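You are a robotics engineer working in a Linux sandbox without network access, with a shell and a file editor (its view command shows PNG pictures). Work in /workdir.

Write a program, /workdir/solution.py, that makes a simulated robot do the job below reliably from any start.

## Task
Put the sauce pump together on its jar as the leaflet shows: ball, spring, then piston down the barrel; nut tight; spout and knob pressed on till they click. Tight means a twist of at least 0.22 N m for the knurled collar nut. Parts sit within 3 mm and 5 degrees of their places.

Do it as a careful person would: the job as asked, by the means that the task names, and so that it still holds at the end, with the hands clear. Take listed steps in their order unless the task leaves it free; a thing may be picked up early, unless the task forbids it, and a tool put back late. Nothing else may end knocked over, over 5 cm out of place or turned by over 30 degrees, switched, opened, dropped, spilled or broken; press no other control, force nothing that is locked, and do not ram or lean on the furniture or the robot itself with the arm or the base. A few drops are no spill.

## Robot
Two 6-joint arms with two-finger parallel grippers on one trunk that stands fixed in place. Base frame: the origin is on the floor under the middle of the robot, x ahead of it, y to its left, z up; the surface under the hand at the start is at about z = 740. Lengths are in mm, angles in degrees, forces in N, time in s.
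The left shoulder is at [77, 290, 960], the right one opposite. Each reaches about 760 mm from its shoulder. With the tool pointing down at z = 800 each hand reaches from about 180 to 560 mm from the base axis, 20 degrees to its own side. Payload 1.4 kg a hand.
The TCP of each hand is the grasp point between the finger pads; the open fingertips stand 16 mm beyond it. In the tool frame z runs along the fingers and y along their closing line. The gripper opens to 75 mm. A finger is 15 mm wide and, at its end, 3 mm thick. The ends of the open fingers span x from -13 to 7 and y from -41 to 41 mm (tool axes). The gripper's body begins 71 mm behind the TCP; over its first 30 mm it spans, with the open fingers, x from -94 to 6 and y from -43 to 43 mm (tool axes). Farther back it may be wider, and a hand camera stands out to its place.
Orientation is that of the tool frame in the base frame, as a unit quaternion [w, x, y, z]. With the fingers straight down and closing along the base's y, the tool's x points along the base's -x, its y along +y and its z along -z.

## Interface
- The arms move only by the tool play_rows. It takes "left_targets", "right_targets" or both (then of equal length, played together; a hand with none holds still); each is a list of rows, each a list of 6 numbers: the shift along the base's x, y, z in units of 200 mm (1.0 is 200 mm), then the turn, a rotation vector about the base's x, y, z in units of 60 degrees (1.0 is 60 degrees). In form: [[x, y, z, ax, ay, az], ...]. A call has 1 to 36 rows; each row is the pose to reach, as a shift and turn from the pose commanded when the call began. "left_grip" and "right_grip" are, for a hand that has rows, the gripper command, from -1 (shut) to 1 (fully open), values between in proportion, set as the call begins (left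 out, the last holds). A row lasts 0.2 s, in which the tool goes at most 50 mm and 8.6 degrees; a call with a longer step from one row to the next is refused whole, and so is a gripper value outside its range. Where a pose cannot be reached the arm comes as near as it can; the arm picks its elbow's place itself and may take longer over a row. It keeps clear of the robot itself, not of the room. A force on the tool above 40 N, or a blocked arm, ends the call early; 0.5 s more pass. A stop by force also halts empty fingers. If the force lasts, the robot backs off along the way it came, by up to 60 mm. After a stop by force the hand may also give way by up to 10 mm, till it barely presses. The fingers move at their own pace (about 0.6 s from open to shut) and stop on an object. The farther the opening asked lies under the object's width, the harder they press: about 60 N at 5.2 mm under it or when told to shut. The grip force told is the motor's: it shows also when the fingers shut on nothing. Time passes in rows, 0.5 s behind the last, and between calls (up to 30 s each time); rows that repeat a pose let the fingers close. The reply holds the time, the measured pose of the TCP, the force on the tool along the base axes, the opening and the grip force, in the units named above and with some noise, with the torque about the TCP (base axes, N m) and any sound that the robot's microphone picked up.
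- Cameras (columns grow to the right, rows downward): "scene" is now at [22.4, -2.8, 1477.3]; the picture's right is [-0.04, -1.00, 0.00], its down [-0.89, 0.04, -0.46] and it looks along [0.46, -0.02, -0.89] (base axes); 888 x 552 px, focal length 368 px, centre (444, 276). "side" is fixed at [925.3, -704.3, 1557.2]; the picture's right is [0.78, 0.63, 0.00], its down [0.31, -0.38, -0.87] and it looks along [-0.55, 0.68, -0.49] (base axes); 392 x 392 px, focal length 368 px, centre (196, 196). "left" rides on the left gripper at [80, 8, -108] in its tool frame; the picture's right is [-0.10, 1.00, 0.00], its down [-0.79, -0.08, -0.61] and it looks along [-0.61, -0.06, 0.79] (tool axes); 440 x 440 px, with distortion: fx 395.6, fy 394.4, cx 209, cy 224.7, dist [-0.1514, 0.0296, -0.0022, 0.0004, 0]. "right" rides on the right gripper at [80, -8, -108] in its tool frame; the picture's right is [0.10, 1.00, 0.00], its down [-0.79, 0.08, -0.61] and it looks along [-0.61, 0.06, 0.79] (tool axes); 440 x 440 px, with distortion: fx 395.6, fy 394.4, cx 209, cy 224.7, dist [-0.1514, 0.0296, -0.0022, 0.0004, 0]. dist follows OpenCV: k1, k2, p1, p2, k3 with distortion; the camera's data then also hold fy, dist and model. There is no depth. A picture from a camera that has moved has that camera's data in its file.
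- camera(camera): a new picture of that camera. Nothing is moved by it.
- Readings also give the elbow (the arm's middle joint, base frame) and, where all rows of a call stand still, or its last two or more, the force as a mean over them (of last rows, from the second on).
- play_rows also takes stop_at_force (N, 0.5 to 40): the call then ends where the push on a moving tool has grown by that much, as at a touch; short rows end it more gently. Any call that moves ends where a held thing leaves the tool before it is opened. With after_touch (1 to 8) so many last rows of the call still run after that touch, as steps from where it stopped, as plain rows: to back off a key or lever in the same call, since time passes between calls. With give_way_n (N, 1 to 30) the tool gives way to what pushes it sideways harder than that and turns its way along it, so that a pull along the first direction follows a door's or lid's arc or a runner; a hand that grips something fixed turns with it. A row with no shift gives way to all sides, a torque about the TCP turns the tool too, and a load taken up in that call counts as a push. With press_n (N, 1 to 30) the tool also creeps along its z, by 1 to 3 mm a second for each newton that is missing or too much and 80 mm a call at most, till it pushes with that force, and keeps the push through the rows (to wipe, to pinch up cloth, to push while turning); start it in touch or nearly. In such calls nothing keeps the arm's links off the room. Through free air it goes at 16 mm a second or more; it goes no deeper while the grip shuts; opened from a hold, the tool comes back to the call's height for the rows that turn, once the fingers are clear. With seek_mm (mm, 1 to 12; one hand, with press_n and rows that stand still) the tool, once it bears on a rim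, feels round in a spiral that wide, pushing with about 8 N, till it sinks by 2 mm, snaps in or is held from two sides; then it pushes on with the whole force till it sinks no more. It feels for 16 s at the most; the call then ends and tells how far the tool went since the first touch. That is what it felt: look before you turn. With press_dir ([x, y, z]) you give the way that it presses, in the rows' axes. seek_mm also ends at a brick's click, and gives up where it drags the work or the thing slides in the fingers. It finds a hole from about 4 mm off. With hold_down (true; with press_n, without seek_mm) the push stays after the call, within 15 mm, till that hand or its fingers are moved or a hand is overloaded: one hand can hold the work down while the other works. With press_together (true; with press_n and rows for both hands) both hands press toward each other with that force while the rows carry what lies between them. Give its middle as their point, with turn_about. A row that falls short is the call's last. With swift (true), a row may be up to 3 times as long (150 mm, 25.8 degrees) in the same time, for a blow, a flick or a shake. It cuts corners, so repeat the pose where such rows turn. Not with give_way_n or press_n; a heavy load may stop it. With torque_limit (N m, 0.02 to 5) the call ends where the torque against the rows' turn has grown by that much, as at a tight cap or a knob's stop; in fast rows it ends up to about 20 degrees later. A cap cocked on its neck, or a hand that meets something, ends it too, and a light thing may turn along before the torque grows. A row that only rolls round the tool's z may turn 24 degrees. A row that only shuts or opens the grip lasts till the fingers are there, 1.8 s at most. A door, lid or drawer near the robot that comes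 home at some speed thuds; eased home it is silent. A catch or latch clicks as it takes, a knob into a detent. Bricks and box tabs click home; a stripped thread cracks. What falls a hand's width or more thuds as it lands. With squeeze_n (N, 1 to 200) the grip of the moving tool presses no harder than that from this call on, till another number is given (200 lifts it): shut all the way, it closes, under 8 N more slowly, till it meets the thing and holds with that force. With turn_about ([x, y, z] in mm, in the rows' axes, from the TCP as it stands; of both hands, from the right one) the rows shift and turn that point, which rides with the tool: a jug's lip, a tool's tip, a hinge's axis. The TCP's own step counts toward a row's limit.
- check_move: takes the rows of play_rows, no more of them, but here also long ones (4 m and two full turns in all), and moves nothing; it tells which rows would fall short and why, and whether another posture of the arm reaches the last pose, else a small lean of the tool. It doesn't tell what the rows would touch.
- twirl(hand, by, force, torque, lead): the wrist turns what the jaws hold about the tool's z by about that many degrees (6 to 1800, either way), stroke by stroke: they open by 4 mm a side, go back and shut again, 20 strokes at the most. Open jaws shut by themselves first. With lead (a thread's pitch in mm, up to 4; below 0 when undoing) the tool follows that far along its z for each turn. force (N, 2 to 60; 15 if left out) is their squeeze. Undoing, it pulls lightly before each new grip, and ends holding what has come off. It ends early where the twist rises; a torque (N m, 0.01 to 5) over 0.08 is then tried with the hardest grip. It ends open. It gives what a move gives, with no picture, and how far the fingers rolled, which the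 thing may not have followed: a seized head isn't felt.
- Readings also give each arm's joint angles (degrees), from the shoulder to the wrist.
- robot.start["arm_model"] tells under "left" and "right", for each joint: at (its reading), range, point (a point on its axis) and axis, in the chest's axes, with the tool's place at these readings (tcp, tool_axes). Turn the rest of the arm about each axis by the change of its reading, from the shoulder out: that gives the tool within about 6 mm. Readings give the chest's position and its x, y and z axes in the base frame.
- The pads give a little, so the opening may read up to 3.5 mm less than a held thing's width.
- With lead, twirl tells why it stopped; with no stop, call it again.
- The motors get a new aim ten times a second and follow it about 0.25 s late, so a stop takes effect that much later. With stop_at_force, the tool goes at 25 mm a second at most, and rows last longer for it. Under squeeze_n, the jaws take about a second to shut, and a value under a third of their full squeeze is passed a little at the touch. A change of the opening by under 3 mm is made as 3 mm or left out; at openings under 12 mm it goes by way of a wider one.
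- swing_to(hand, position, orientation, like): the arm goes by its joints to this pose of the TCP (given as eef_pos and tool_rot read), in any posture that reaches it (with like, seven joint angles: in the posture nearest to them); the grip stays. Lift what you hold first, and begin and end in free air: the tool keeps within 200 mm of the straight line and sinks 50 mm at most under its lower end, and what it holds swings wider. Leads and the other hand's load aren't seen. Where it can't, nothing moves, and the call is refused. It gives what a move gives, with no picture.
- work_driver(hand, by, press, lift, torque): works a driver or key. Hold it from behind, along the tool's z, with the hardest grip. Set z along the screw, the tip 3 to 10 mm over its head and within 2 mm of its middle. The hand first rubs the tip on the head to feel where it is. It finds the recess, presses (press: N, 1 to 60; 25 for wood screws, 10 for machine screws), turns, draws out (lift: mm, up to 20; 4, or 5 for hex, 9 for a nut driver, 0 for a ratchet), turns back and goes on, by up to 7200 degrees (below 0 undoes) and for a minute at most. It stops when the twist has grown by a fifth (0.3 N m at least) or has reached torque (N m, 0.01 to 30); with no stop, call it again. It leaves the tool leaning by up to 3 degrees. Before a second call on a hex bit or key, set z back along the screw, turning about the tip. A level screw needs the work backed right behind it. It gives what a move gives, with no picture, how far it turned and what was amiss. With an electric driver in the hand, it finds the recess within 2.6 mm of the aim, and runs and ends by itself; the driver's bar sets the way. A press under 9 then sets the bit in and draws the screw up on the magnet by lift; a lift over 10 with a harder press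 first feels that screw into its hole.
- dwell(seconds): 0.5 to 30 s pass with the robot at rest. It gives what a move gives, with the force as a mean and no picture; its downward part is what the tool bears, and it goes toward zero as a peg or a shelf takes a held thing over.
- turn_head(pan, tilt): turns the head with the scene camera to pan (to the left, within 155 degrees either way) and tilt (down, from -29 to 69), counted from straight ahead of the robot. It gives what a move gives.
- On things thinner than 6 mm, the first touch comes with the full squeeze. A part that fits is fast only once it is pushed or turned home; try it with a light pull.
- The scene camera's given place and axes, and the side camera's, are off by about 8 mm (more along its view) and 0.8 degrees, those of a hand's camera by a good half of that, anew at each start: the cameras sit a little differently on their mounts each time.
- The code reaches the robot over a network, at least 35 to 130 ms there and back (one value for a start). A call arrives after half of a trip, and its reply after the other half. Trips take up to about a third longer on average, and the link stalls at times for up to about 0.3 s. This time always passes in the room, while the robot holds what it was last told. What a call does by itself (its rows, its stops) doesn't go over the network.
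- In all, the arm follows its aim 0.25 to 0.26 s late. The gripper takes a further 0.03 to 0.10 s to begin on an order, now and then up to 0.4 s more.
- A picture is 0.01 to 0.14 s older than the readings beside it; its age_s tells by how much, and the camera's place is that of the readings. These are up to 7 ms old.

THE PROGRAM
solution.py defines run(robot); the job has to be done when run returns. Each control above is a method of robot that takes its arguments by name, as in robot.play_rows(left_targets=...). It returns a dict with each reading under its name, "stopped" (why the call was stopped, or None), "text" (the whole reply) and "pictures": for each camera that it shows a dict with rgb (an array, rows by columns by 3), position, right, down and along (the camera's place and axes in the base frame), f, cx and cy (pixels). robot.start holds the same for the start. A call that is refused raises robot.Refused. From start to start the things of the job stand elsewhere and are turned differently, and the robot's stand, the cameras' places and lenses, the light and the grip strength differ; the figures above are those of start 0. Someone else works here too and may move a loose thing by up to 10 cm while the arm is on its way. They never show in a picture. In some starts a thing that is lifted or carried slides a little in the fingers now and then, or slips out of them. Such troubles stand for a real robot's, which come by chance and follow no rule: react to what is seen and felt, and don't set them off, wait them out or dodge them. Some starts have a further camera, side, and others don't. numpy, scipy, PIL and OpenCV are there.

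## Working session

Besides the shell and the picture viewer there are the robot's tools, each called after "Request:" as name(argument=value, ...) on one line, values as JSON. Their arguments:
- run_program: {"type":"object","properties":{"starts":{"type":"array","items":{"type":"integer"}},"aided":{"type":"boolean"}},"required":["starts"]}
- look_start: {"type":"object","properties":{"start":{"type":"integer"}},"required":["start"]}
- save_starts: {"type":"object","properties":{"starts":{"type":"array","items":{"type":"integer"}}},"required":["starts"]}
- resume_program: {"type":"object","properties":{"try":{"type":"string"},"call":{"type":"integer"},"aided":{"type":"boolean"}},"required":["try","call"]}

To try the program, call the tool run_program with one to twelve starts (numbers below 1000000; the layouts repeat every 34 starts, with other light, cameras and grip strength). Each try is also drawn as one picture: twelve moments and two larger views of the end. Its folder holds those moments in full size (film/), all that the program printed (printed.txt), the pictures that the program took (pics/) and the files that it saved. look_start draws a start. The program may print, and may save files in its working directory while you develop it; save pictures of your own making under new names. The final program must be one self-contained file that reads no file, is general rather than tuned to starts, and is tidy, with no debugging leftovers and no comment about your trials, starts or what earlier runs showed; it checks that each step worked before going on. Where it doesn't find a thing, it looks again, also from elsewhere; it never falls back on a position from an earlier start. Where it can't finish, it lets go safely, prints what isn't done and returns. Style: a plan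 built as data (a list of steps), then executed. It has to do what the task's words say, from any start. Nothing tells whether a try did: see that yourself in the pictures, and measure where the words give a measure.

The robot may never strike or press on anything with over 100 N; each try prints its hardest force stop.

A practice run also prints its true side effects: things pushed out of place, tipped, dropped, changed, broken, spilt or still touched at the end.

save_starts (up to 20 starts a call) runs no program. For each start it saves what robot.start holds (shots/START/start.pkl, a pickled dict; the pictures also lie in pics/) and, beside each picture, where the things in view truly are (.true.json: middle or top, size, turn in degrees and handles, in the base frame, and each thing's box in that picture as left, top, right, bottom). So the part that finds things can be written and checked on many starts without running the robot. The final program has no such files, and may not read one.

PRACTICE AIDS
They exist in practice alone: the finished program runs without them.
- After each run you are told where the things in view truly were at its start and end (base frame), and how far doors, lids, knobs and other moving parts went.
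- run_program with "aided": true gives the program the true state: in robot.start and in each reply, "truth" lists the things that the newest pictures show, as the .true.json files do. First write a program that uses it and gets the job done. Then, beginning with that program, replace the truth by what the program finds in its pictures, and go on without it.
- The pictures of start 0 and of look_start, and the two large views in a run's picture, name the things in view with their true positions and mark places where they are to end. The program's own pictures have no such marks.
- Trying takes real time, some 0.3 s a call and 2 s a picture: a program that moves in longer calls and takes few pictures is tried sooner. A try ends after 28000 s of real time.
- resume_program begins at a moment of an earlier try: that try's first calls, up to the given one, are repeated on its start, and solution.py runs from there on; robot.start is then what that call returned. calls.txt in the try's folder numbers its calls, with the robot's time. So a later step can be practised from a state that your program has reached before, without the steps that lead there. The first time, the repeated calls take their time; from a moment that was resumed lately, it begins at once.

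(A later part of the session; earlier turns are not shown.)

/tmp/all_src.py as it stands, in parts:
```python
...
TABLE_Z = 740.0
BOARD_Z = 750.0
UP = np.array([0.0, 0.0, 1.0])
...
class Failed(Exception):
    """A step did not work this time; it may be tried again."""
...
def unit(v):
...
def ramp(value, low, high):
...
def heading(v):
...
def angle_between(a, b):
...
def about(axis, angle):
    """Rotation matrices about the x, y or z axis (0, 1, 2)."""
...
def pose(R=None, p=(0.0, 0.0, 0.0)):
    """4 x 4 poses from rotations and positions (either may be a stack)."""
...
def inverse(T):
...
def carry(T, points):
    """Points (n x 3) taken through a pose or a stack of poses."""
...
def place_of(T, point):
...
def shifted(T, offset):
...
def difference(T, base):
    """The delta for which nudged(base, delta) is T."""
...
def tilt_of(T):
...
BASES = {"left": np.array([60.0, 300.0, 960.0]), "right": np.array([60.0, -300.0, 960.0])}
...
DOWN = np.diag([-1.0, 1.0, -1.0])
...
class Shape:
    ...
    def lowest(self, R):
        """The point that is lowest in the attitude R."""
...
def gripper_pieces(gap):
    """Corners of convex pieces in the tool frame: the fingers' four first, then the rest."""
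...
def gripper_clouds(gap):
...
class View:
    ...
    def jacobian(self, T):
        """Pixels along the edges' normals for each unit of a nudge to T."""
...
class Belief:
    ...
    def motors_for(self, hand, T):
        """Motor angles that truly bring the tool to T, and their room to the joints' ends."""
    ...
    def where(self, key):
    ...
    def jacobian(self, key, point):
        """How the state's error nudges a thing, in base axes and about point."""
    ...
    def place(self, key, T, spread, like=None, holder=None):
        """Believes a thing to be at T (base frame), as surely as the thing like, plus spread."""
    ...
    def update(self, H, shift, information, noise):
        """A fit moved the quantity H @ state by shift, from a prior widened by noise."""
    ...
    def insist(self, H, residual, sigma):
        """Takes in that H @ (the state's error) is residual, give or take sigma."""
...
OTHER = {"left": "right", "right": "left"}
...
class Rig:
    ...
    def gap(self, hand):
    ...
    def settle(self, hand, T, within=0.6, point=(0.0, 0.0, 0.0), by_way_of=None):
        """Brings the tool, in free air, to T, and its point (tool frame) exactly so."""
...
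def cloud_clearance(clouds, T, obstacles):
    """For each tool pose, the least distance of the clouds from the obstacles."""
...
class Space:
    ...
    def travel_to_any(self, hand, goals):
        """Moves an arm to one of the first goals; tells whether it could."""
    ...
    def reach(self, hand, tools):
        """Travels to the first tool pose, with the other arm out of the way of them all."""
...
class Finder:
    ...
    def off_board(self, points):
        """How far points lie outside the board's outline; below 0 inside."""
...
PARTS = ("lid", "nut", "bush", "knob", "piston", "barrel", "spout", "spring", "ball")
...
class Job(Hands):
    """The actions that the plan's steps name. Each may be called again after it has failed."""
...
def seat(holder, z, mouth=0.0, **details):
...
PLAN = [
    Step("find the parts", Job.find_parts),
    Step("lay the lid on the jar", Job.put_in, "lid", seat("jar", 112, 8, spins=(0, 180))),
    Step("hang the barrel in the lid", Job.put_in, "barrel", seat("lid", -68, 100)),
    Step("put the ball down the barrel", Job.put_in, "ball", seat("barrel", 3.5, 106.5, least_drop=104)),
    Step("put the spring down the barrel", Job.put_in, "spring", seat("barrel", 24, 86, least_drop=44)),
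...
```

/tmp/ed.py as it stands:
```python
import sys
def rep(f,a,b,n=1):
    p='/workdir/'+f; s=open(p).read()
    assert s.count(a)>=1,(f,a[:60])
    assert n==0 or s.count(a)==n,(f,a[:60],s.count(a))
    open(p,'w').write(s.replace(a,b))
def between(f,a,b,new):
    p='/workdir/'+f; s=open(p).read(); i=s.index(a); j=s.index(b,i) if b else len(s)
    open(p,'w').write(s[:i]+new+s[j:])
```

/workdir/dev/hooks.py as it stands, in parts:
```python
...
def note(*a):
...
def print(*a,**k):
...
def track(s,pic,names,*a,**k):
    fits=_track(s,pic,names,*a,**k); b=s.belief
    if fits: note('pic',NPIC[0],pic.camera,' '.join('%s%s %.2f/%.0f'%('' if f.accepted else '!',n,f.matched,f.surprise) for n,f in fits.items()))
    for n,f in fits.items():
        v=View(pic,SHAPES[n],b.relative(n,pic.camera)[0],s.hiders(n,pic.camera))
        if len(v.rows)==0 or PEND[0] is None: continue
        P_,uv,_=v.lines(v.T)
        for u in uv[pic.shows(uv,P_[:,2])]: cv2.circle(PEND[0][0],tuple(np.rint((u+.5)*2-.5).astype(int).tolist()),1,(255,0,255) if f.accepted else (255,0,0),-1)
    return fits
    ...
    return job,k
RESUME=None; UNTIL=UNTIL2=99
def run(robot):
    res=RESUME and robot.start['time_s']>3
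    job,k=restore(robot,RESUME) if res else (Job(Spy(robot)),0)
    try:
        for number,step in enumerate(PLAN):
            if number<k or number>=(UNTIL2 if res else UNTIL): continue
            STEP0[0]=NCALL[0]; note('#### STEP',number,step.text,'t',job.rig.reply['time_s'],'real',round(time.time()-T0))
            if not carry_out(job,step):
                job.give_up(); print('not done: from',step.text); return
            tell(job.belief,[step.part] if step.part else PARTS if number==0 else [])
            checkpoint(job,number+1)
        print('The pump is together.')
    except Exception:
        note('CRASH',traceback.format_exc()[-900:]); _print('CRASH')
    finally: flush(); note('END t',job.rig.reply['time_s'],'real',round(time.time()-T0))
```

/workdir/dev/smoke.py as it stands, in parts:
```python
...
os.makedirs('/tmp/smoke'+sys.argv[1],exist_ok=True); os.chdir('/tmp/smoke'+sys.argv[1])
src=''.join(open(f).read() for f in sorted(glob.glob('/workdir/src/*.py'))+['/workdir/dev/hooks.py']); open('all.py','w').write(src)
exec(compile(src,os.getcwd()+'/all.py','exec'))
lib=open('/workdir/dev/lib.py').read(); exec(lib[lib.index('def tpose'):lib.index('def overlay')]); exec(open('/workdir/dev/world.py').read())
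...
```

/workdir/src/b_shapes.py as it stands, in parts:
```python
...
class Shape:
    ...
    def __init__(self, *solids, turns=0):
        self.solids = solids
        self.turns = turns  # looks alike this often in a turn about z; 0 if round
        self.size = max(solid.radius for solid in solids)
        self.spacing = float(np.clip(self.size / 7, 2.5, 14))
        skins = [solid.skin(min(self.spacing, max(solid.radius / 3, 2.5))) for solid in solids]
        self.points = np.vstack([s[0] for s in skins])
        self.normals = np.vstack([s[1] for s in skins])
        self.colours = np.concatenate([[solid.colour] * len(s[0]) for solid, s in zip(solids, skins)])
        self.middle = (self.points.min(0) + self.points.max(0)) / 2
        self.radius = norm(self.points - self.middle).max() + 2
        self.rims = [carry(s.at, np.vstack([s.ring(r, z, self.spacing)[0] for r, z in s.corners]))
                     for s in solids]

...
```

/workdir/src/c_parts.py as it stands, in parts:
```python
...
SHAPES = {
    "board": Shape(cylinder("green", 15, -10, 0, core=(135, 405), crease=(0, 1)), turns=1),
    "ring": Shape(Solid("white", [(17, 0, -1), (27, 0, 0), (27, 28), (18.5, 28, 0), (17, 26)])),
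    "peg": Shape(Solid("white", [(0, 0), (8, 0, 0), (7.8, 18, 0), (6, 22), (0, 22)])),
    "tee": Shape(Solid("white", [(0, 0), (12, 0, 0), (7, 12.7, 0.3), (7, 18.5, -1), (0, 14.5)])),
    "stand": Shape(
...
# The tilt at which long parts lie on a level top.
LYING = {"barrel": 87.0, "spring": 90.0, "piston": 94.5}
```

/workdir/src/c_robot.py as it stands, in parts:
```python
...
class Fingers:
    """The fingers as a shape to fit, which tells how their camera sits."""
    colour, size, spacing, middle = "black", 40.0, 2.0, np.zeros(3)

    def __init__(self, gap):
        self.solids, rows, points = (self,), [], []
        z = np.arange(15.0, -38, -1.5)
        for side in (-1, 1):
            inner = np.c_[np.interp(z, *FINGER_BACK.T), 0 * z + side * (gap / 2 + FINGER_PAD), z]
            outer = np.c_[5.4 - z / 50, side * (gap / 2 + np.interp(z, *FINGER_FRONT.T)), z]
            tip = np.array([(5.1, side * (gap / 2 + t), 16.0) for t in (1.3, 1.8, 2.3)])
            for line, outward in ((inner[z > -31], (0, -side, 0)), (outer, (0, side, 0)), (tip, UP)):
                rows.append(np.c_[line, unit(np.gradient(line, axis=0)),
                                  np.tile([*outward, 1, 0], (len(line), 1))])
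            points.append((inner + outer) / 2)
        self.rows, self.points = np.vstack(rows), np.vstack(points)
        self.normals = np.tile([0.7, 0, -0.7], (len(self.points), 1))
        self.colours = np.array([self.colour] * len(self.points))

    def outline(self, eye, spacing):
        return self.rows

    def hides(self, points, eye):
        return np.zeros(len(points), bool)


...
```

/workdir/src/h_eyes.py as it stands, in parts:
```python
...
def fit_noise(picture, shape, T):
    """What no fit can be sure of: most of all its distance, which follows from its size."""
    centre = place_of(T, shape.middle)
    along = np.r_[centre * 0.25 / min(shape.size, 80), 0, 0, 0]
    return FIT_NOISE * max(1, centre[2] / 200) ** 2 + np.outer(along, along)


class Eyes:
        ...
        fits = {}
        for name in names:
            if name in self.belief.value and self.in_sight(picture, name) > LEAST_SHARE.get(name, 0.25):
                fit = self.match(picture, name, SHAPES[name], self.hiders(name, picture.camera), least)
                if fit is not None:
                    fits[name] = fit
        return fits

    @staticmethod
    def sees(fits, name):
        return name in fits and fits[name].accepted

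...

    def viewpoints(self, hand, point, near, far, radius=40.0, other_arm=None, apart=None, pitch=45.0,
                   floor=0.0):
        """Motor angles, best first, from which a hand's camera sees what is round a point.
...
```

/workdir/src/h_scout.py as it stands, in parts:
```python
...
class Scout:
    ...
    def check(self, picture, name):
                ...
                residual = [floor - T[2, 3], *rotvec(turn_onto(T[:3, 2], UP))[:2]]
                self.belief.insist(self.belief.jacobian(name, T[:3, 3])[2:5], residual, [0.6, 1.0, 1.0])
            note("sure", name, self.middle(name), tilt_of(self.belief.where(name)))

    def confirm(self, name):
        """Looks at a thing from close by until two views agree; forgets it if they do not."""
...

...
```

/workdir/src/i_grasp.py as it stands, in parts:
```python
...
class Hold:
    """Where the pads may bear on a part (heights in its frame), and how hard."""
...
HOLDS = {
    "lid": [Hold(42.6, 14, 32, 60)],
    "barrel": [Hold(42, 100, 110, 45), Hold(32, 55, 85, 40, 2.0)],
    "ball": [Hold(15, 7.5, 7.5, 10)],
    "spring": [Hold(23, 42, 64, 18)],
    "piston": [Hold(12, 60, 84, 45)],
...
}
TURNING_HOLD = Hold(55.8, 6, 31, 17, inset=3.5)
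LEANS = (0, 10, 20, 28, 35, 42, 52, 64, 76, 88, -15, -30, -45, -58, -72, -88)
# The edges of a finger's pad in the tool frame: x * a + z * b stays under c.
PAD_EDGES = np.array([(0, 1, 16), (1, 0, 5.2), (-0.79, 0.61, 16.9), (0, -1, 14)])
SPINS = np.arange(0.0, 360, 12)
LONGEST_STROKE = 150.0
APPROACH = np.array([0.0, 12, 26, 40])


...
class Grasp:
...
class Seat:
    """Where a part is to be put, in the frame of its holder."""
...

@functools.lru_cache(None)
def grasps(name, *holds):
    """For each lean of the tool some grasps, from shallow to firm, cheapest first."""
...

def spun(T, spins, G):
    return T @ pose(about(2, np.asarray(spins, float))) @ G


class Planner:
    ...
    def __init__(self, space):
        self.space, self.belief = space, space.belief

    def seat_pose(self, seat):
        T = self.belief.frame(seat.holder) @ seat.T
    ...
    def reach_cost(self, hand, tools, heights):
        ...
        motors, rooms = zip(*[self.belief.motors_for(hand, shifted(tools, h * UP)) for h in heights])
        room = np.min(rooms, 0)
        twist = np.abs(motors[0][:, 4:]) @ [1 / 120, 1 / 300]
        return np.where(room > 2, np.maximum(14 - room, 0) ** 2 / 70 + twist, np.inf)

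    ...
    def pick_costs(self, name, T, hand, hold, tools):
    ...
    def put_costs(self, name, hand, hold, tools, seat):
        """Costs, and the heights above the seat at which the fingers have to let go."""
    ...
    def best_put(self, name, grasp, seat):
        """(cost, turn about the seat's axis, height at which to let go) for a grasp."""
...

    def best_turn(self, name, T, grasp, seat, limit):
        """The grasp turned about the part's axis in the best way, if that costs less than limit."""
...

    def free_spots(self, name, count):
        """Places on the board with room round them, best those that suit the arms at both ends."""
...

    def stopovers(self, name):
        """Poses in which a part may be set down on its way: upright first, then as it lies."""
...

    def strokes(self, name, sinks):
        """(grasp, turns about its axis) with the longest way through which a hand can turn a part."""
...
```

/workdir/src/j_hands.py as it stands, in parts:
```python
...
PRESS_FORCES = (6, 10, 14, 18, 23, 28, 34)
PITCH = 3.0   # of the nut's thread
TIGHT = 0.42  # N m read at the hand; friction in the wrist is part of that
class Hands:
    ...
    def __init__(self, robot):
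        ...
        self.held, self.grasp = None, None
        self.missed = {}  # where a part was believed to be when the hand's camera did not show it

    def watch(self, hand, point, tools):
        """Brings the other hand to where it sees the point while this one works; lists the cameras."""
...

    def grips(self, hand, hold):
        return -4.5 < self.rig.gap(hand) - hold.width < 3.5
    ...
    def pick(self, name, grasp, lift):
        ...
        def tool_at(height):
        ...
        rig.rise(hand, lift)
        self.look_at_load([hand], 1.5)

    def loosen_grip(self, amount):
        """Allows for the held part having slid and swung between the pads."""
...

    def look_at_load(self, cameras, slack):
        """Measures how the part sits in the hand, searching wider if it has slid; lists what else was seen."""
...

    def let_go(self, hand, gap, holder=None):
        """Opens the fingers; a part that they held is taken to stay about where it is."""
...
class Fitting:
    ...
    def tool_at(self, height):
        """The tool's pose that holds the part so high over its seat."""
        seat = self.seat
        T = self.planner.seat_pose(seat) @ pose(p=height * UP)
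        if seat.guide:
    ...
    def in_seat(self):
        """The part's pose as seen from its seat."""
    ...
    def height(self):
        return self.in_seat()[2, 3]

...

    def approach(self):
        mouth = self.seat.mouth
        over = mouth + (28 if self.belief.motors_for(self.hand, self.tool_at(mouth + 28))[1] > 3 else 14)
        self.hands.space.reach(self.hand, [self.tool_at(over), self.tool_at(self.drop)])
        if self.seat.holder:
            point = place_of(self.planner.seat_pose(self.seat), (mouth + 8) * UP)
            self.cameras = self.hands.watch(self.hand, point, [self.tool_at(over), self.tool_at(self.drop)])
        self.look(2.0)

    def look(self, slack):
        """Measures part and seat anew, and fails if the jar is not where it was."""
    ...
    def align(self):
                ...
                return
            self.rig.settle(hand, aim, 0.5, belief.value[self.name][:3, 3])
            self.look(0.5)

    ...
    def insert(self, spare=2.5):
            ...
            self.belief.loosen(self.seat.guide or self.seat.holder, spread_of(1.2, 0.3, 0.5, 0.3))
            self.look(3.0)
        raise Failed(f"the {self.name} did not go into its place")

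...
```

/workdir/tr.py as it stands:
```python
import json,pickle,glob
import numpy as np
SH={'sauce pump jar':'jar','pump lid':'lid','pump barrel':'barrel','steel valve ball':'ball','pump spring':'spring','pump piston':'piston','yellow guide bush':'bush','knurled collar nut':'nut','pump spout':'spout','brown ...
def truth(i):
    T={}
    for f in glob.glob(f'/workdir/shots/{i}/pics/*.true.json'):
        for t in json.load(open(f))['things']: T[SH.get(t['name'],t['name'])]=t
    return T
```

View /workdir/v/m.png

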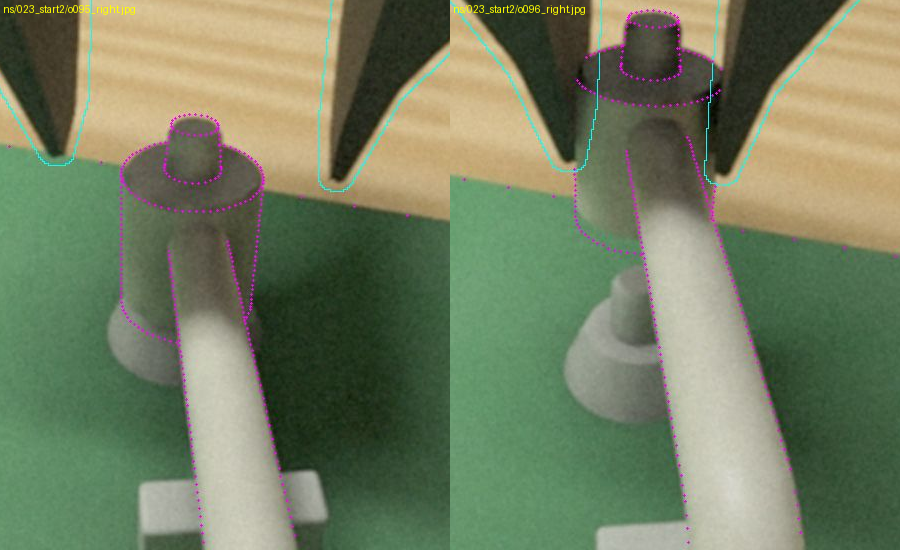

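```bash
cd /workdir && cat > /tmp/e.py <<'E'
exec(open('/workdir/dev/ed.py').read())
between('src/j_hands.py','    def look_at_load','    def let_go','''    def follow_load(self, picture):
        """Matches the held part; it counts as having slid only if that explains the picture far better."""
        name, before = self.held, self.belief.P.copy()
        stayed = self.eyes.agreement(picture, name)
        self.loosen_grip(4)
        slid = self.eyes.agreement(picture, name)
        if slid < max(0.7, stayed + (0.2 if name == "spring" else 0.08)):
            self.belief.P = before
        note("load", picture.camera, stayed, slid)
        self.eyes.track(picture, [name], 0.6)

    def look_at_load(self, cameras, slack):
        """Measures how the part sits in the hand, and lists what else was seen."""
        name, seen = self.held, set()
        if not self.grips(self.grasp.hand, self.grasp.hold):
            raise Failed(f"the {name} has slipped out")
        self.loosen_grip(slack)
        for camera in cameras:
            seen.update(thing for thing, fit in self.eyes.look(camera, without=name).items() if fit.accepted)
            if name != "ball":
                self.follow_load(self.eyes.picture)
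        note("in hand", difference(self.belief.value[name], inverse(self.grasp.T)), self.rig.gap(self.grasp.hand))
        return seen

''')
rep('src/j_hands.py','self.look_at_load([hand], 1.5)','self.look_at_load([hand], 0.7)')
rep('src/j_hands.py','self.look(2.0)','self.look(0.5)')
rep('src/j_hands.py','''            self.rig.settle(hand, aim, 0.5, belief.value[self.name][:3, 3])
            self.look(0.5)''','''            self.rig.settle(hand, aim, 0.5, belief.value[self.name][:3, 3])
            self.look(0.15)''')
rep('src/j_hands.py','''            self.look(3.0)
''','''            self.watch()
            self.look(2.0)
''')
rep('src/j_hands.py','''        mouth = self.seat.mouth
        over = mouth + (28 if self.belief.motors_for(self.hand, self.tool_at(mouth + 28))[1] > 3 else 14)
        self.hands.space.reach(self.hand, [self.tool_at(over), self.tool_at(self.drop)])
        if self.seat.holder:
            point = place_of(self.planner.seat_pose(self.seat), (mouth + 8) * UP)
            self.cameras = self.hands.watch(self.hand, point, [self.tool_at(over), self.tool_at(self.drop)])
''','''        mouth = self.seat.mouth
        over = mouth + (28 if self.belief.motors_for(self.hand, self.tool_at(mouth + 28))[1] > 3 else 14)
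        self.hands.space.reach(self.hand, [self.tool_at(over), self.tool_at(self.drop)])
        if self.seat.holder:
            self.watch()
''')
rep('src/j_hands.py','''    def approach(self):
        mouth = self.seat.mouth''','''    def watch(self):
        """Brings the other hand's camera to see the seat from the side, each time in another way."""
        belief, other, eyes = self.belief, OTHER[self.hand], self.hands.eyes
        tools = np.array([self.tool_at(self.seat.mouth + 28), self.tool_at(self.drop)])
        point = place_of(self.planner.seat_pose(self.seat), (self.seat.mouth + 8) * UP)
        turn, pitch = WATCHES[self.hands.watches[self.name] % len(WATCHES)]
        self.hands.watches[self.name] += 1
        sight = about(2, turn) @ tools[0, :3, :3] @ belief.value[self.hand][:3, 2]
        goals = eyes.viewpoints(other, point, 170, 330, 40, list(belief.motors_for(self.hand, tools)[0]), sight, pitch)
        self.cameras = [self.hand, other if self.hands.space.travel_to_any(other, goals) else "scene"]

    def approach(self):
        mouth = self.seat.mouth''')
between('src/j_hands.py','    def watch(self, hand, point, tools):','    def grips','')
rep('src/j_hands.py','''        self.missed = {}''','''        self.watches = dict.fromkeys(PARTS, 0)
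        self.missed = {}''')
rep('src/j_hands.py','PITCH = 3.0 ','WATCHES = ((0.0, 32), (35.0, 45), (-35.0, 20))  # turn and pitch of the watching camera\nPITCH = 3.0 ')
rep('src/h_eyes.py','''    @staticmethod
    def sees(''','''    def agreement(self, picture, name):
        """What share of a thing's edges can be matched; the estimate stays as it is."""
        fit = self.track(picture, [name], np.inf).get(name)
        return fit.matched if fit else 0.0

    @staticmethod
    def sees(''')
rep('src/h_eyes.py','centre * 0.25 / min(shape.size, 80)','centre * 0.3 / min(shape.size, shape.width, 80)')
rep('src/b_shapes.py','''        self.spacing = float(''','''        self.width = 2 * solids[0].reach
        self.spacing = float(''')
rep('src/c_robot.py','colour, size, spacing, middle = "black", 40.0, 2.0, np.zeros(3)','colour, size, width, spacing, middle = "black", 48.0, 48.0, 2.0, np.zeros(3)')
rep('src/i_grasp.py','Hold(55.8, 6, 31, 17, inset=3.5)','Hold(55.8, 6, 31, 20, inset=3.5)')
rep('dev/hooks.py',"    if fits: note('pic'","    if a and a[0]>1: return fits\n    if fits: note('pic'")
rep('dev/hooks.py',"        print('The pump is together.')","        print('The pump is together.' if number<UNTIL or res else 'stopped early')")
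E
python3 /tmp/e.py; cat > dev/surv.py <<'E'
import sys,re,glob,numpy as np
for d in sorted(glob.glob('/workdir/runs/%s_start*'%sys.argv[1]),key=lambda d:int(d.split('start')[1])):
    L=open(d+'/log.txt').read().split('#### STEP 1 ')[0]; R={}
    for m in re.finditer(r'TRUTH (\w+) \[([^\]]*)\] \[[^\]]*\] yaw (\S+) tilt (\S+) belief \[([^\]]*)\] \S+ \S+ (\S+)',L):
        R[m[1]]=(np.array(m[5].split(),float)-np.array(m[2].split(','),float),float(m[4]),float(m[6]))
    if not R: print(d[-7:],'none'); continue
    med=np.median([r[0] for r in R.values()],0)
    print(d.split('_')[-1],L.strip().split('\n')[-1].split()[0],'; '.join('%s %s %.0f/%.0f'%(n,np.round(e-med).astype(int),a,b) for n,(e,a,b) in R.items() if np.abs(e-med).max()>2.2 or a>2 or b>3),'| fails',L.count('PRINT find'),'finds',L.count('] find '))
E
python3 dev/surv.py 024
```

```text
start5 [163] bush [0 1 0] 32/31; knob [-2  0  0] 0/0; piston [0 0 0] 49/49 | fails 0 finds 39
start9 [49] knob [-1  0  0] 31/30; spring [-1  1  1] 90/90 | fails 0 finds 12
start11 [51] knob [-1  0 -1] 31/30; barrel [0 0 0] 87/87 | fails 0 finds 13
start13 [63] nut [-1  0  2] 16/16; piston [ 0  0 -1] 97/101 | fails 0 finds 13
start16 [64] knob [ 0 -1  0] 24/24; piston [1 2 0] 95/95 | fails 0 finds 15
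start18 [62] piston [-1 -1  0] 95/95; spring [ 2 -1 -3] 90/89 | fails 0 finds 13
start22 [42] bush [1 1 0] 36/36; knob [-2  0  0] 0/0; barrel [-3 -1  1] 87/87 | fails 0 finds 11
start23 [68] nut [-2 -1  0] 0/0; bush [ 0 -1  0] 31/31; knob [-3  0  0] 0/0 | fails 0 finds 15
start26 [47] barrel [0 0 0] 87/87 | fails 0 finds 12
start30 [48] lid [2 0 0] 0/0; piston [0 0 1] 95/94 | fails 0 finds 11
start32 [111] bush [0 0 0] 32/31; knob [ 1 -1  0] 23/22; piston [ 0  0 -2] 95/98 | fails 0 finds 29
start33 [50] piston [-1 -1  1] 95/95 | fails 0 finds 11
```

```bash
cd /workdir && cat > dev/sm.sh <<'E'
#!/bin/bash
# offline planning on surveyed layouts
cd /workdir
one(){ s=$1; f=$(ls -t /workdir/runs/*_start$s/cp01_*.pkl 2>/dev/null | head -1); echo "S$s $(python3 dev/smoke.py $s $f 2>&1 | tr '\n' ' ' | sed -E 's/ lean / L/g; s/\.0 / /g; s/== //g; s/(ball|lid) (left|right) [0-2]\.[0-9]+ L[0-9]+ w [0-9.]+ to [a-z]+;//g; s/ w [0-9.]+ to (jar|lid|barrel|piston|spout);/;/g; s/left/l/g; s/right/r/g' | python3 -c "
import sys,re
s=sys.stdin.read(); print(re.sub(r'([a-z ,]+: [^:]*? )\1+',r'\1',s)[:420])")"; }
export -f one
echo "$@" | tr ' ' '\n' | xargs -P 2 -I{} bash -c 'one {}'
E
chmod +x dev/sm.sh; time dev/sm.sh 5 7 9 11 13 16 18 22 23 26 30 32 33
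```

```text
S7 barrel l 1.33 L10;END t 128.6 real 44; put the spring down the barrel: no grasp takes the spring to its place not done: from put the spring down the barrel 
S5 barrel l 2.04 L28;spring l 0.35 L20;END t 151.5 real 45; put the piston down the barrel: no grasp takes the piston to its place not done: from put the piston down the barrel 
S11 END t 55.3 real 33; hang the barrel in the lid: no grasp takes the barrel to its place not done: from hang the barrel in the lid 
S9 barrel l 1.38 L20;END t 123.7 real 219; put the spring down the barrel: no grasp takes the spring to its place not done: from put the spring down the barrel 
S16 barrel l 2.07 L28;spring l 0.36 L20;END t 144.5 real 46; put the piston down the barrel: no grasp takes the piston to its place not done: from put the piston down the barrel 
S18 barrel l 2.41 L35;END t 117.2 real 32; put the spring down the barrel: no grasp takes the spring to its place not done: from put the spring down the barrel 
S22 END t 56.6 real 38; hang the barrel in the lid: no grasp takes the barrel to its place not done: from hang the barrel in the lid 
S23 barrel l 1.53 L20;spring l 0.1 L10;piston r 0.54 L20;bush r 3.95 L52;nut r 0.65 L20;strokes l L35 156 height 9.0;spout r 3.67 L15;knob r 2.29 L20;END t 428.1 real 25; The pump is together. 
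S26 END t 54.6 real 75; hang the barrel in the lid: no grasp takes the barrel to its place not done: from hang the barrel in the lid 
S13 barrel l 2.04 L28;spring l 0.1 L10;END t 171.9 real 427; put the piston down the barrel: no grasp takes the piston to its place not done: from put the piston down the barrel 
S30 barrel l 1.51 L20;spring l 0.66 L20;END t 160 real 42; put the piston down the barrel: no grasp takes the piston to its place not done: from put the piston down the barrel 
S32 barrel l 2.15 L28;spring l 0.66 L28;END t 147.7 real 45; put the piston down the barrel: no grasp takes the piston to its place not done: from put the piston down the barrel 
S33 barrel l 2.03 L28;spring l 0.1 L10;END t 155.9 real 47; put the piston down the barrel: no grasp takes the piston to its place not done: from put the piston down the barrel 
real	9m37.511s
user	18m29.124s
sys	0m1.765s
```

```bash
cd /workdir && cat > /tmp/e.py <<'E'
exec(open('/workdir/dev/ed.py').read())
rep('src/i_grasp.py','''TURNING_HOLD =''','''# Long parts that have tipped over are taken from the side.
SIDE_HOLDS = {
    "barrel": [Hold(42, 100, 110, 60), Hold(32, 72, 96, 50), Hold(32, 40, 64, 40), Hold(32, 8, 32, 50, 0.5)],
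    "spring": [Hold(23, 40, 64, 18), Hold(23, 0, 24, 18)],
    "piston": [Hold(12, 58, 82, 50), Hold(12, 34, 58, 50), Hold(23.6, 1.5, 14, 50, 0.3)],
}
TURNING_HOLD =''')
rep('src/i_grasp.py','''# The edges of a finger''','''SIDE_LEANS = (46, 52, 58, 66, 76, 88, 102, 114, 122, 128, 134)
FINGERTIP = np.array([(5.2, 0, 16), (-9, 0, 16)])
# The edges of a finger''')
between('src/i_grasp.py','@functools.lru_cache(None)\ndef grasps','def spun(','''def bearing(hold, T):
    """Heights along a hold, and how well each lies on the pads of tools at T (part's frame)."""
    heights = np.linspace(hold.low, hold.high, 25)
    on_pad = carry(inverse(T), np.outer(heights, UP))
    inside = np.min(PAD_EDGES[:, 2] - on_pad[..., ::2] @ PAD_EDGES[:, :2].T, -1)
    return heights, ramp(inside - hold.inset, 0.5, 4.5)


def rated(name, hold, T, cost):
    """The grasp with the cost of a short bearing added, as a list that is empty if it will not do."""
    length = max(hold.high - hold.low, 8)
    firmness = bearing(hold, T)[1].mean() * length
    own = cloud_clearance(gripper_clouds(hold.width + 4), T[None], [(SHAPES[name], pose(), 0.0)])
    if firmness < 3.5 or own[0] < 1.4:
        return []
    return [Grasp(hold, T, hold.cost + cost + 11 / min(firmness, 14) - 11 / min(length, 14))]


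@functools.lru_cache(None)
def grasps(name, *holds):
    """For each lean of the tool some grasps, from shallow to firm, cheapest first."""
    found = []
    spots = np.array(list(itertools.product(np.arange(-12, 6.0), [0], np.arange(-2, 24.0))))
    for hold, lean in itertools.product(holds or HOLDS[name], LEANS):
        R = about(1, -float(lean)) @ DOWN
        T = pose(R, (hold.low + hold.high) / 2 * UP - spots @ R.T)
        firmness = bearing(hold, T)[1].mean(1) * max(hold.high - hold.low, 8)
        order = np.argsort(-carry(T, FINGERTIP)[..., 2].min(1) - 0.3 * firmness)
        for i in {order[np.argmax(firmness[order] >= level)] for level in (3.5, 5, 7, 10, 14)}:
            found += rated(name, hold, T[i], (lean / 35) ** 2 + 0.5 * (lean < 0))
    return sorted(found, key=lambda grasp: grasp.cost)


@functools.lru_cache(None)
def side_grasps(name):
    """Grasps whose fingertips pass the part's axis by little, so as to clear what it lies on."""
    found = []
    for hold, lean, side, depth in itertools.product(SIDE_HOLDS[name], SIDE_LEANS, (1, -1), (4.5, 6.0, 8.5)):
        R = about(1, -float(side * lean)) @ DOWN
        T = pose(R, [side * (depth - np.max(side * FINGERTIP @ R[0])), 0, 0])
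        heights, weights = bearing(Hold(0, -40, 40, 0), T)
        T = shifted(T, ((hold.low + hold.high) / 2 - heights @ weights / weights.sum()) * UP)
        found += rated(name, hold, T, 1 + ((lean - 90) / 60) ** 2)
    return sorted(found, key=lambda grasp: grasp.cost)


def tipped(name, T):
    return name in LYING and 35 < tilt_of(T) < 145


''')
rep('src/i_grasp.py','''        self.space, self.belief = space, space.belief
''','''        self.space, self.belief = space, space.belief
        self.memo = {}
''')
rep('src/i_grasp.py','''        room = np.min(rooms, 0)
''','''        lowest = carry(tools, np.vstack(gripper_pieces(20)))[..., 2].min(1) + min(heights)
        room = np.where(lowest > TABLE_Z - 3, np.min(rooms, 0), 0)
''')
between('src/i_grasp.py','    def best_turn(','    def free_spots','''    def remembered(self, key, work):
        if key not in self.memo:
            self.memo[key] = work()
        return self.memo[key]

    def best_turn(self, name, T, grasp, hand, seat, limit):
        """The grasp turned about the part's axis in the best way, if that costs less than limit."""
        hold, spins = grasp.hold, SPINS + (heading(T[2, :3]) if tilt_of(T) > 8 else 0.0)
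        cost = grasp.cost + self.remembered((id(grasp), hand, T.tobytes()), lambda: self.pick_costs(
            name, T, hand, hold, spun(T, spins, grasp.T)))
        spins, cost = spins[cost < limit], cost[cost < limit]
        if len(spins) == 0:
            return None
        if seat.spins is None:
            cost = cost + self.remembered((id(grasp), hand, seat.holder, seat.T.tobytes()),
                                          lambda: self.best_put(name, replace(grasp, hand=hand), seat)[0])
        else:
            tools = [spun(self.seat_pose(seat), spins + spin, grasp.T) for spin in seat.spins]
            cost = cost + np.min([self.put_costs(name, hand, hold, t, seat)[0] for t in tools], 0)
        best = cost.argmin()
        return Grasp(hold, spun(pose(), spins[best], grasp.T), cost[best], hand) if cost[best] < limit else None

    def choose(self, name, T, seat, limit):
        """The best grasp for taking a part from the pose T to a seat, or None."""
        best = None
        for grasp, hand in itertools.product(side_grasps(name) if tipped(name, T) else grasps(name), BASES):
            if grasp.cost + 0.2 >= limit:
                break
            turned = self.best_turn(name, T, grasp, hand, seat, limit)
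            if turned:
                best, limit = turned, turned.cost
        return best

''')
between('src/i_grasp.py','    def stopovers(','    def strokes(','''    def stopovers(self, name, lying):
        """Poses in which a part may be set down on its way: upright, then perhaps lying."""
        spots = self.remembered(name, lambda: self.free_spots(name, 4))
        for spot in spots:
            for yaw in np.arange(0.0, 360 / SHAPES[name].turns, 60) if SHAPES[name].turns else [0.0]:
                yield Seat(None, pose(about(2, yaw), spot), spins=(0,) if SHAPES[name].turns else None)
        for spot, yaw in itertools.product(spots[:3], (180, 225, 135, 270, 90, 315, 45, 0)) if lying else ():
            R = about(2, float(yaw)) @ about(1, LYING[name])
            middle, low = R @ SHAPES[name].middle, R[2] @ SHAPES[name].lowest(R)
            yield Seat(None, pose(R, spot - [middle[0], middle[1], low - 0.3]))

    def best_way(self, name, T, seat, limit, stops):
        """(cost, first grasp, where that puts the part) with at most so many stopovers, or None."""
        direct = self.choose(name, T, seat, min(limit, 16.0))
        best, limit = ((direct.cost, direct, seat), direct.cost) if direct else (None, limit)
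        for stop in self.stopovers(name, stops > 1 and tipped(name, T)) if stops else ():
            if limit < STOP_COST + 1.5 + 3.5 * tipped(name, stop.T):
                break
            first = self.choose(name, T, stop, limit - STOP_COST - 0.5)
            rest = first and self.best_way(name, stop.T, seat, limit - first.cost - STOP_COST,
                                           int(tipped(name, stop.T)))
            if rest:
                best = first.cost + STOP_COST + rest[0], first, stop
                limit = best[0] - 1
        return best

    def next_move(self, name, seat):
        """(grasp, seat) for a part's next move: to its seat if that goes well, else to a stopover."""
        self.memo, T = {}, self.belief.where(name)
        best = self.best_way(name, T, seat, 36.0, 2 * (name != "ball"))
        if name == "spring" and tipped(name, T):
            T = T @ pose(about(0, 180.0), 2 * SHAPES[name].middle)
            other_end = self.best_way(name, T, seat, best[0] if best else 36.0, 2)
            if other_end:
                best = other_end
                self.belief.place(name, T, np.zeros((6, 6)), like=name)
        if best is None:
            raise Failed(f"no grasp takes the {name} to its place")
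        return best[1:]

    def next_stop(self, name, grasp, seat, planned):
        """For a part that is held: where it was to go if it can be put there, else a stopover."""
        self.memo, held = {}, replace(grasp, T=inverse(self.belief.value[name]))
        if planned and self.best_put(name, held, planned)[0] < np.inf:
            return planned
        stops = [stop for stop in self.stopovers(name, name in LYING)
                 if self.best_put(name, held, stop)[0] < np.inf]
        if not stops:
            raise Failed(f"the {name} cannot be put down as it is held")
        return next((stop for stop in stops[:8] if seat and self.choose(name, stop.T, seat, 16.0)), stops[0])

''')
rep('src/i_grasp.py','LONGEST_STROKE = 150.0\n','LONGEST_STROKE = 150.0\nSTOP_COST = 2.5\n')
rep('src/j_hands.py','T = self.planner.seat_pose(seat) @ pose(p=height * UP)','T = self.planner.seat_pose(seat) @ pose(p=height * seat.T[2, :3])')
rep('src/j_hands.py','return self.in_seat()[2, 3]','return self.in_seat()[:3, 3] @ self.seat.T[2, :3]')
rep('src/h_scout.py','''                self.belief.insist(self.belief.jacobian(name, T[:3, 3])[2:5], residual, [0.6, 1.0, 1.0])
''','''                self.belief.insist(self.belief.jacobian(name, T[:3, 3])[2:5], residual, [0.6, 1.0, 1.0])
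            elif name in LYING and abs(tilt_of(T) - 90) < 20:
                self.lay_flat(name)
''')
rep('src/h_scout.py','''    def confirm(self''','''    def lay_flat(self, name):
        """Takes in that both ends of a lying part rest on the table or the board, if they nearly do."""
        for z, radius in LYING_ON[name]:
            T = self.belief.where(name)
            point = place_of(T, z * UP - radius * unit(T[2, :3] * [1, 1, 0]))
            gap = point[2] - (BOARD_Z if self.finder.off_board(point[None])[0] < 0 else TABLE_Z)
            if -8 < gap < 4.5:
                self.belief.insist(self.belief.jacobian(name, point)[2:3], np.array([-gap]), [0.5])

    def confirm(self''')
rep('src/c_parts.py','''"piston": 94.5}
''','''"piston": 94.5}
# The height and radius of the two rims on which they then rest.
LYING_ON = {"barrel": [(5, 16), (100, 21)], "spring": [(2, 11.5), (62, 11.5)], "piston": [(14, 11.8), (84, 6)]}
''')
rep('dev/smoke.py',"    else:\n        T=truth","        [s.lay_flat(n) for n in LYING if abs(tilt_of(b.where(n))-90)<20]\n    else:\n        T=truth")
rep('dev/hooks.py',"        if not carry_out" if 0 else "RESUME=None;","RESUME=None;")
E
python3 /tmp/e.py; cat > dev/plan.py <<'E'
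# plan only the tipped parts of surveyed layouts: plan.py starts...
exec(open('/workdir/dev/lib.py').read())
import os
def note(*a): pass
class U(pickle.Unpickler):
    def find_class(s,m,n):
        try: return super().find_class(m,n)
        except Exception: return globals()[n]
def load(s,f=None):
    f=f or sorted(glob.glob(f'/workdir/runs/*_start{s}/cp01_*.pkl'))[-1]; S=U(open(f,'rb')).load()[2]
    job=Job(type('R',(),{'start':pickle.load(open(f'/workdir/shots/{s%34}/start.pkl','rb'))})); job.belief.__dict__.update(S['belief']); return job
if __name__=='__main__':
  for s in map(int,sys.argv[1:]):
    job=load(s); b=job.belief
    for st in PLAN[1:]:
        n=st.part
        if not n or st.action is Job.screw_tight: continue
        if n in LYING and abs(tilt_of(b.where(n))-90)<20: job.scout.lay_flat(n)
        if tilt_of(b.where(n))>8:
            t=time.time(); out='S%d %s %s tilt %.0f dir %.0f:'%(s,n,job.scout.middle(n).round(),tilt_of(b.where(n)),heading(b.where(n)[:3,2]))
            for k in range(4):
                try: g,stop=job.planner.next_move(n,st.seat)
                except Failed as e: out+=' FAIL'; break
                tool=b.where(n)@g.T
                out+=' | %s %.1f lean %.0f s%.0f vert %.0f -> %s'%(g.hand[0],g.cost,angle_between(g.T[:3,2],-UP)*(1 if g.T[2,0]<=1e-6 else -1),(g.hold.low+g.hold.high)/2,angle_between(tool[:3,2],-UP),stop.holder or ('lie%.0f'%heading(stop.T[:3,2]) if tilt_of(stop.T)>30 else 'stand')+str(stop.T[:2,3].round()))
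                if stop.holder: break
                b.place(n,stop.T,np.eye(6))
            print(out,'%.0fs'%(time.time()-t),flush=True)
        b.place(n,job.planner.seat_pose(st.seat),np.eye(6),st.seat.holder,st.seat.holder)
E
(timeout 500 python3 dev/plan.py 7 9 11 13 16 18 5 > /tmp/p1.txt 2>&1 &  timeout 500 python3 dev/plan.py 22 23 26 30 32 33 4 > /tmp/p2.txt 2>&1; wait); cat /tmp/p1.txt /tmp/p2.txt | tail -32
```

```text
S7 spring [578. 345. 751.] tilt 91 dir -1: | l 3.1 lean -58 s52 vert 31 -> barrel 8s
S9 spring [270. 307. 752.] tilt 90 dir -5: | l 2.5 lean 76 s52 vert 14 -> barrel 5s
S9 knob [ 379. -336.  758.] tilt 30 dir -93: | r 1.4 lean 28 s8 vert 12 -> spout 0s
S11 barrel [666. 113. 758.] tilt 87 dir 4: | l 2.8 lean 122 s20 vert 35 -> lie90[419. 331.] | l 3.7 lean 88 s105 vert 1 -> lid 52s
S11 knob [ 406. -423.  757.] tilt 30 dir -87: | r 1.3 lean 20 s8 vert 14 -> spout 0s
S13 piston [203. 147. 749.] tilt 100 dir 175: FAIL 5s
S13 nut [ 262. -337.  764.] tilt 16 dir -95: | r 0.5 lean 20 s18 vert 8 -> lid 0s
S16 piston [598.  -8. 749.] tilt 95 dir -1: FAIL 1s
S16 knob [ 301. -317.  756.] tilt 24 dir -113: | r 2.1 lean 35 s8 vert 16 -> spout 1s
S18 spring [682.  74. 751.] tilt 89 dir 3: FAIL 2s
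S18 piston [ 711. -276.  749.] tilt 95 dir 8: | r 6.4 lean 128 s8 vert 35 -> lie-90[ 430. -428.] | r 2.1 lean 76 s46 vert 18 -> barrel 9s
S5 piston [531. 168. 776.] tilt 49 dir -1: | l 2.7 lean 76 s46 vert 27 -> barrel 2s
S5 bush [180.  34. 756.] tilt 31 dir 179: | l 3.4 lean -30 s18 vert 1 -> barrel 2s
S22 barrel [ 668. -195.  759.] tilt 87 dir -8: | r 2.7 lean 122 s52 vert 37 -> lie135[ 373. -102.] | r 3.1 lean 88 s105 vert 24 -> lid 24s
S22 bush [299. 119. 757.] tilt 36 dir 177: | l 2.5 lean 28 s18 vert 37 -> barrel 2s
S23 bush [514.  20. 755.] tilt 31 dir -0: | r 4.0 lean 52 s18 vert 31 -> barrel 0s
S26 barrel [616.  29. 759.] tilt 87 dir 9: | l 2.3 lean 114 s52 vert 29 -> lie90[439. 345.] | l 4.8 lean 76 s105 vert 11 -> lid 87s
S30 piston [712. -85. 749.] tilt 95 dir -1: FAIL 1s
S32 piston [610. 187. 749.] tilt 98 dir -1: FAIL 1s
S32 bush [231. 202. 756.] tilt 31 dir 180: | l 4.0 lean -45 s18 vert 16 -> barrel 2s
S32 knob [ 266. -329.  756.] tilt 22 dir -90: | r 1.9 lean 35 s8 vert 13 -> spout 0s
S33 piston [664. -37. 749.] tilt 95 dir 1: | r 2.8 lean 134 s8 vert 39 -> lie0[359. -52.] | r 1.9 lean 88 s46 vert 7 -> barrel 20s
S4 nut [ 388. -281.  763.] tilt 17 dir -90: | r 2.5 lean 52 s18 vert 49 -> lid 1s
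```

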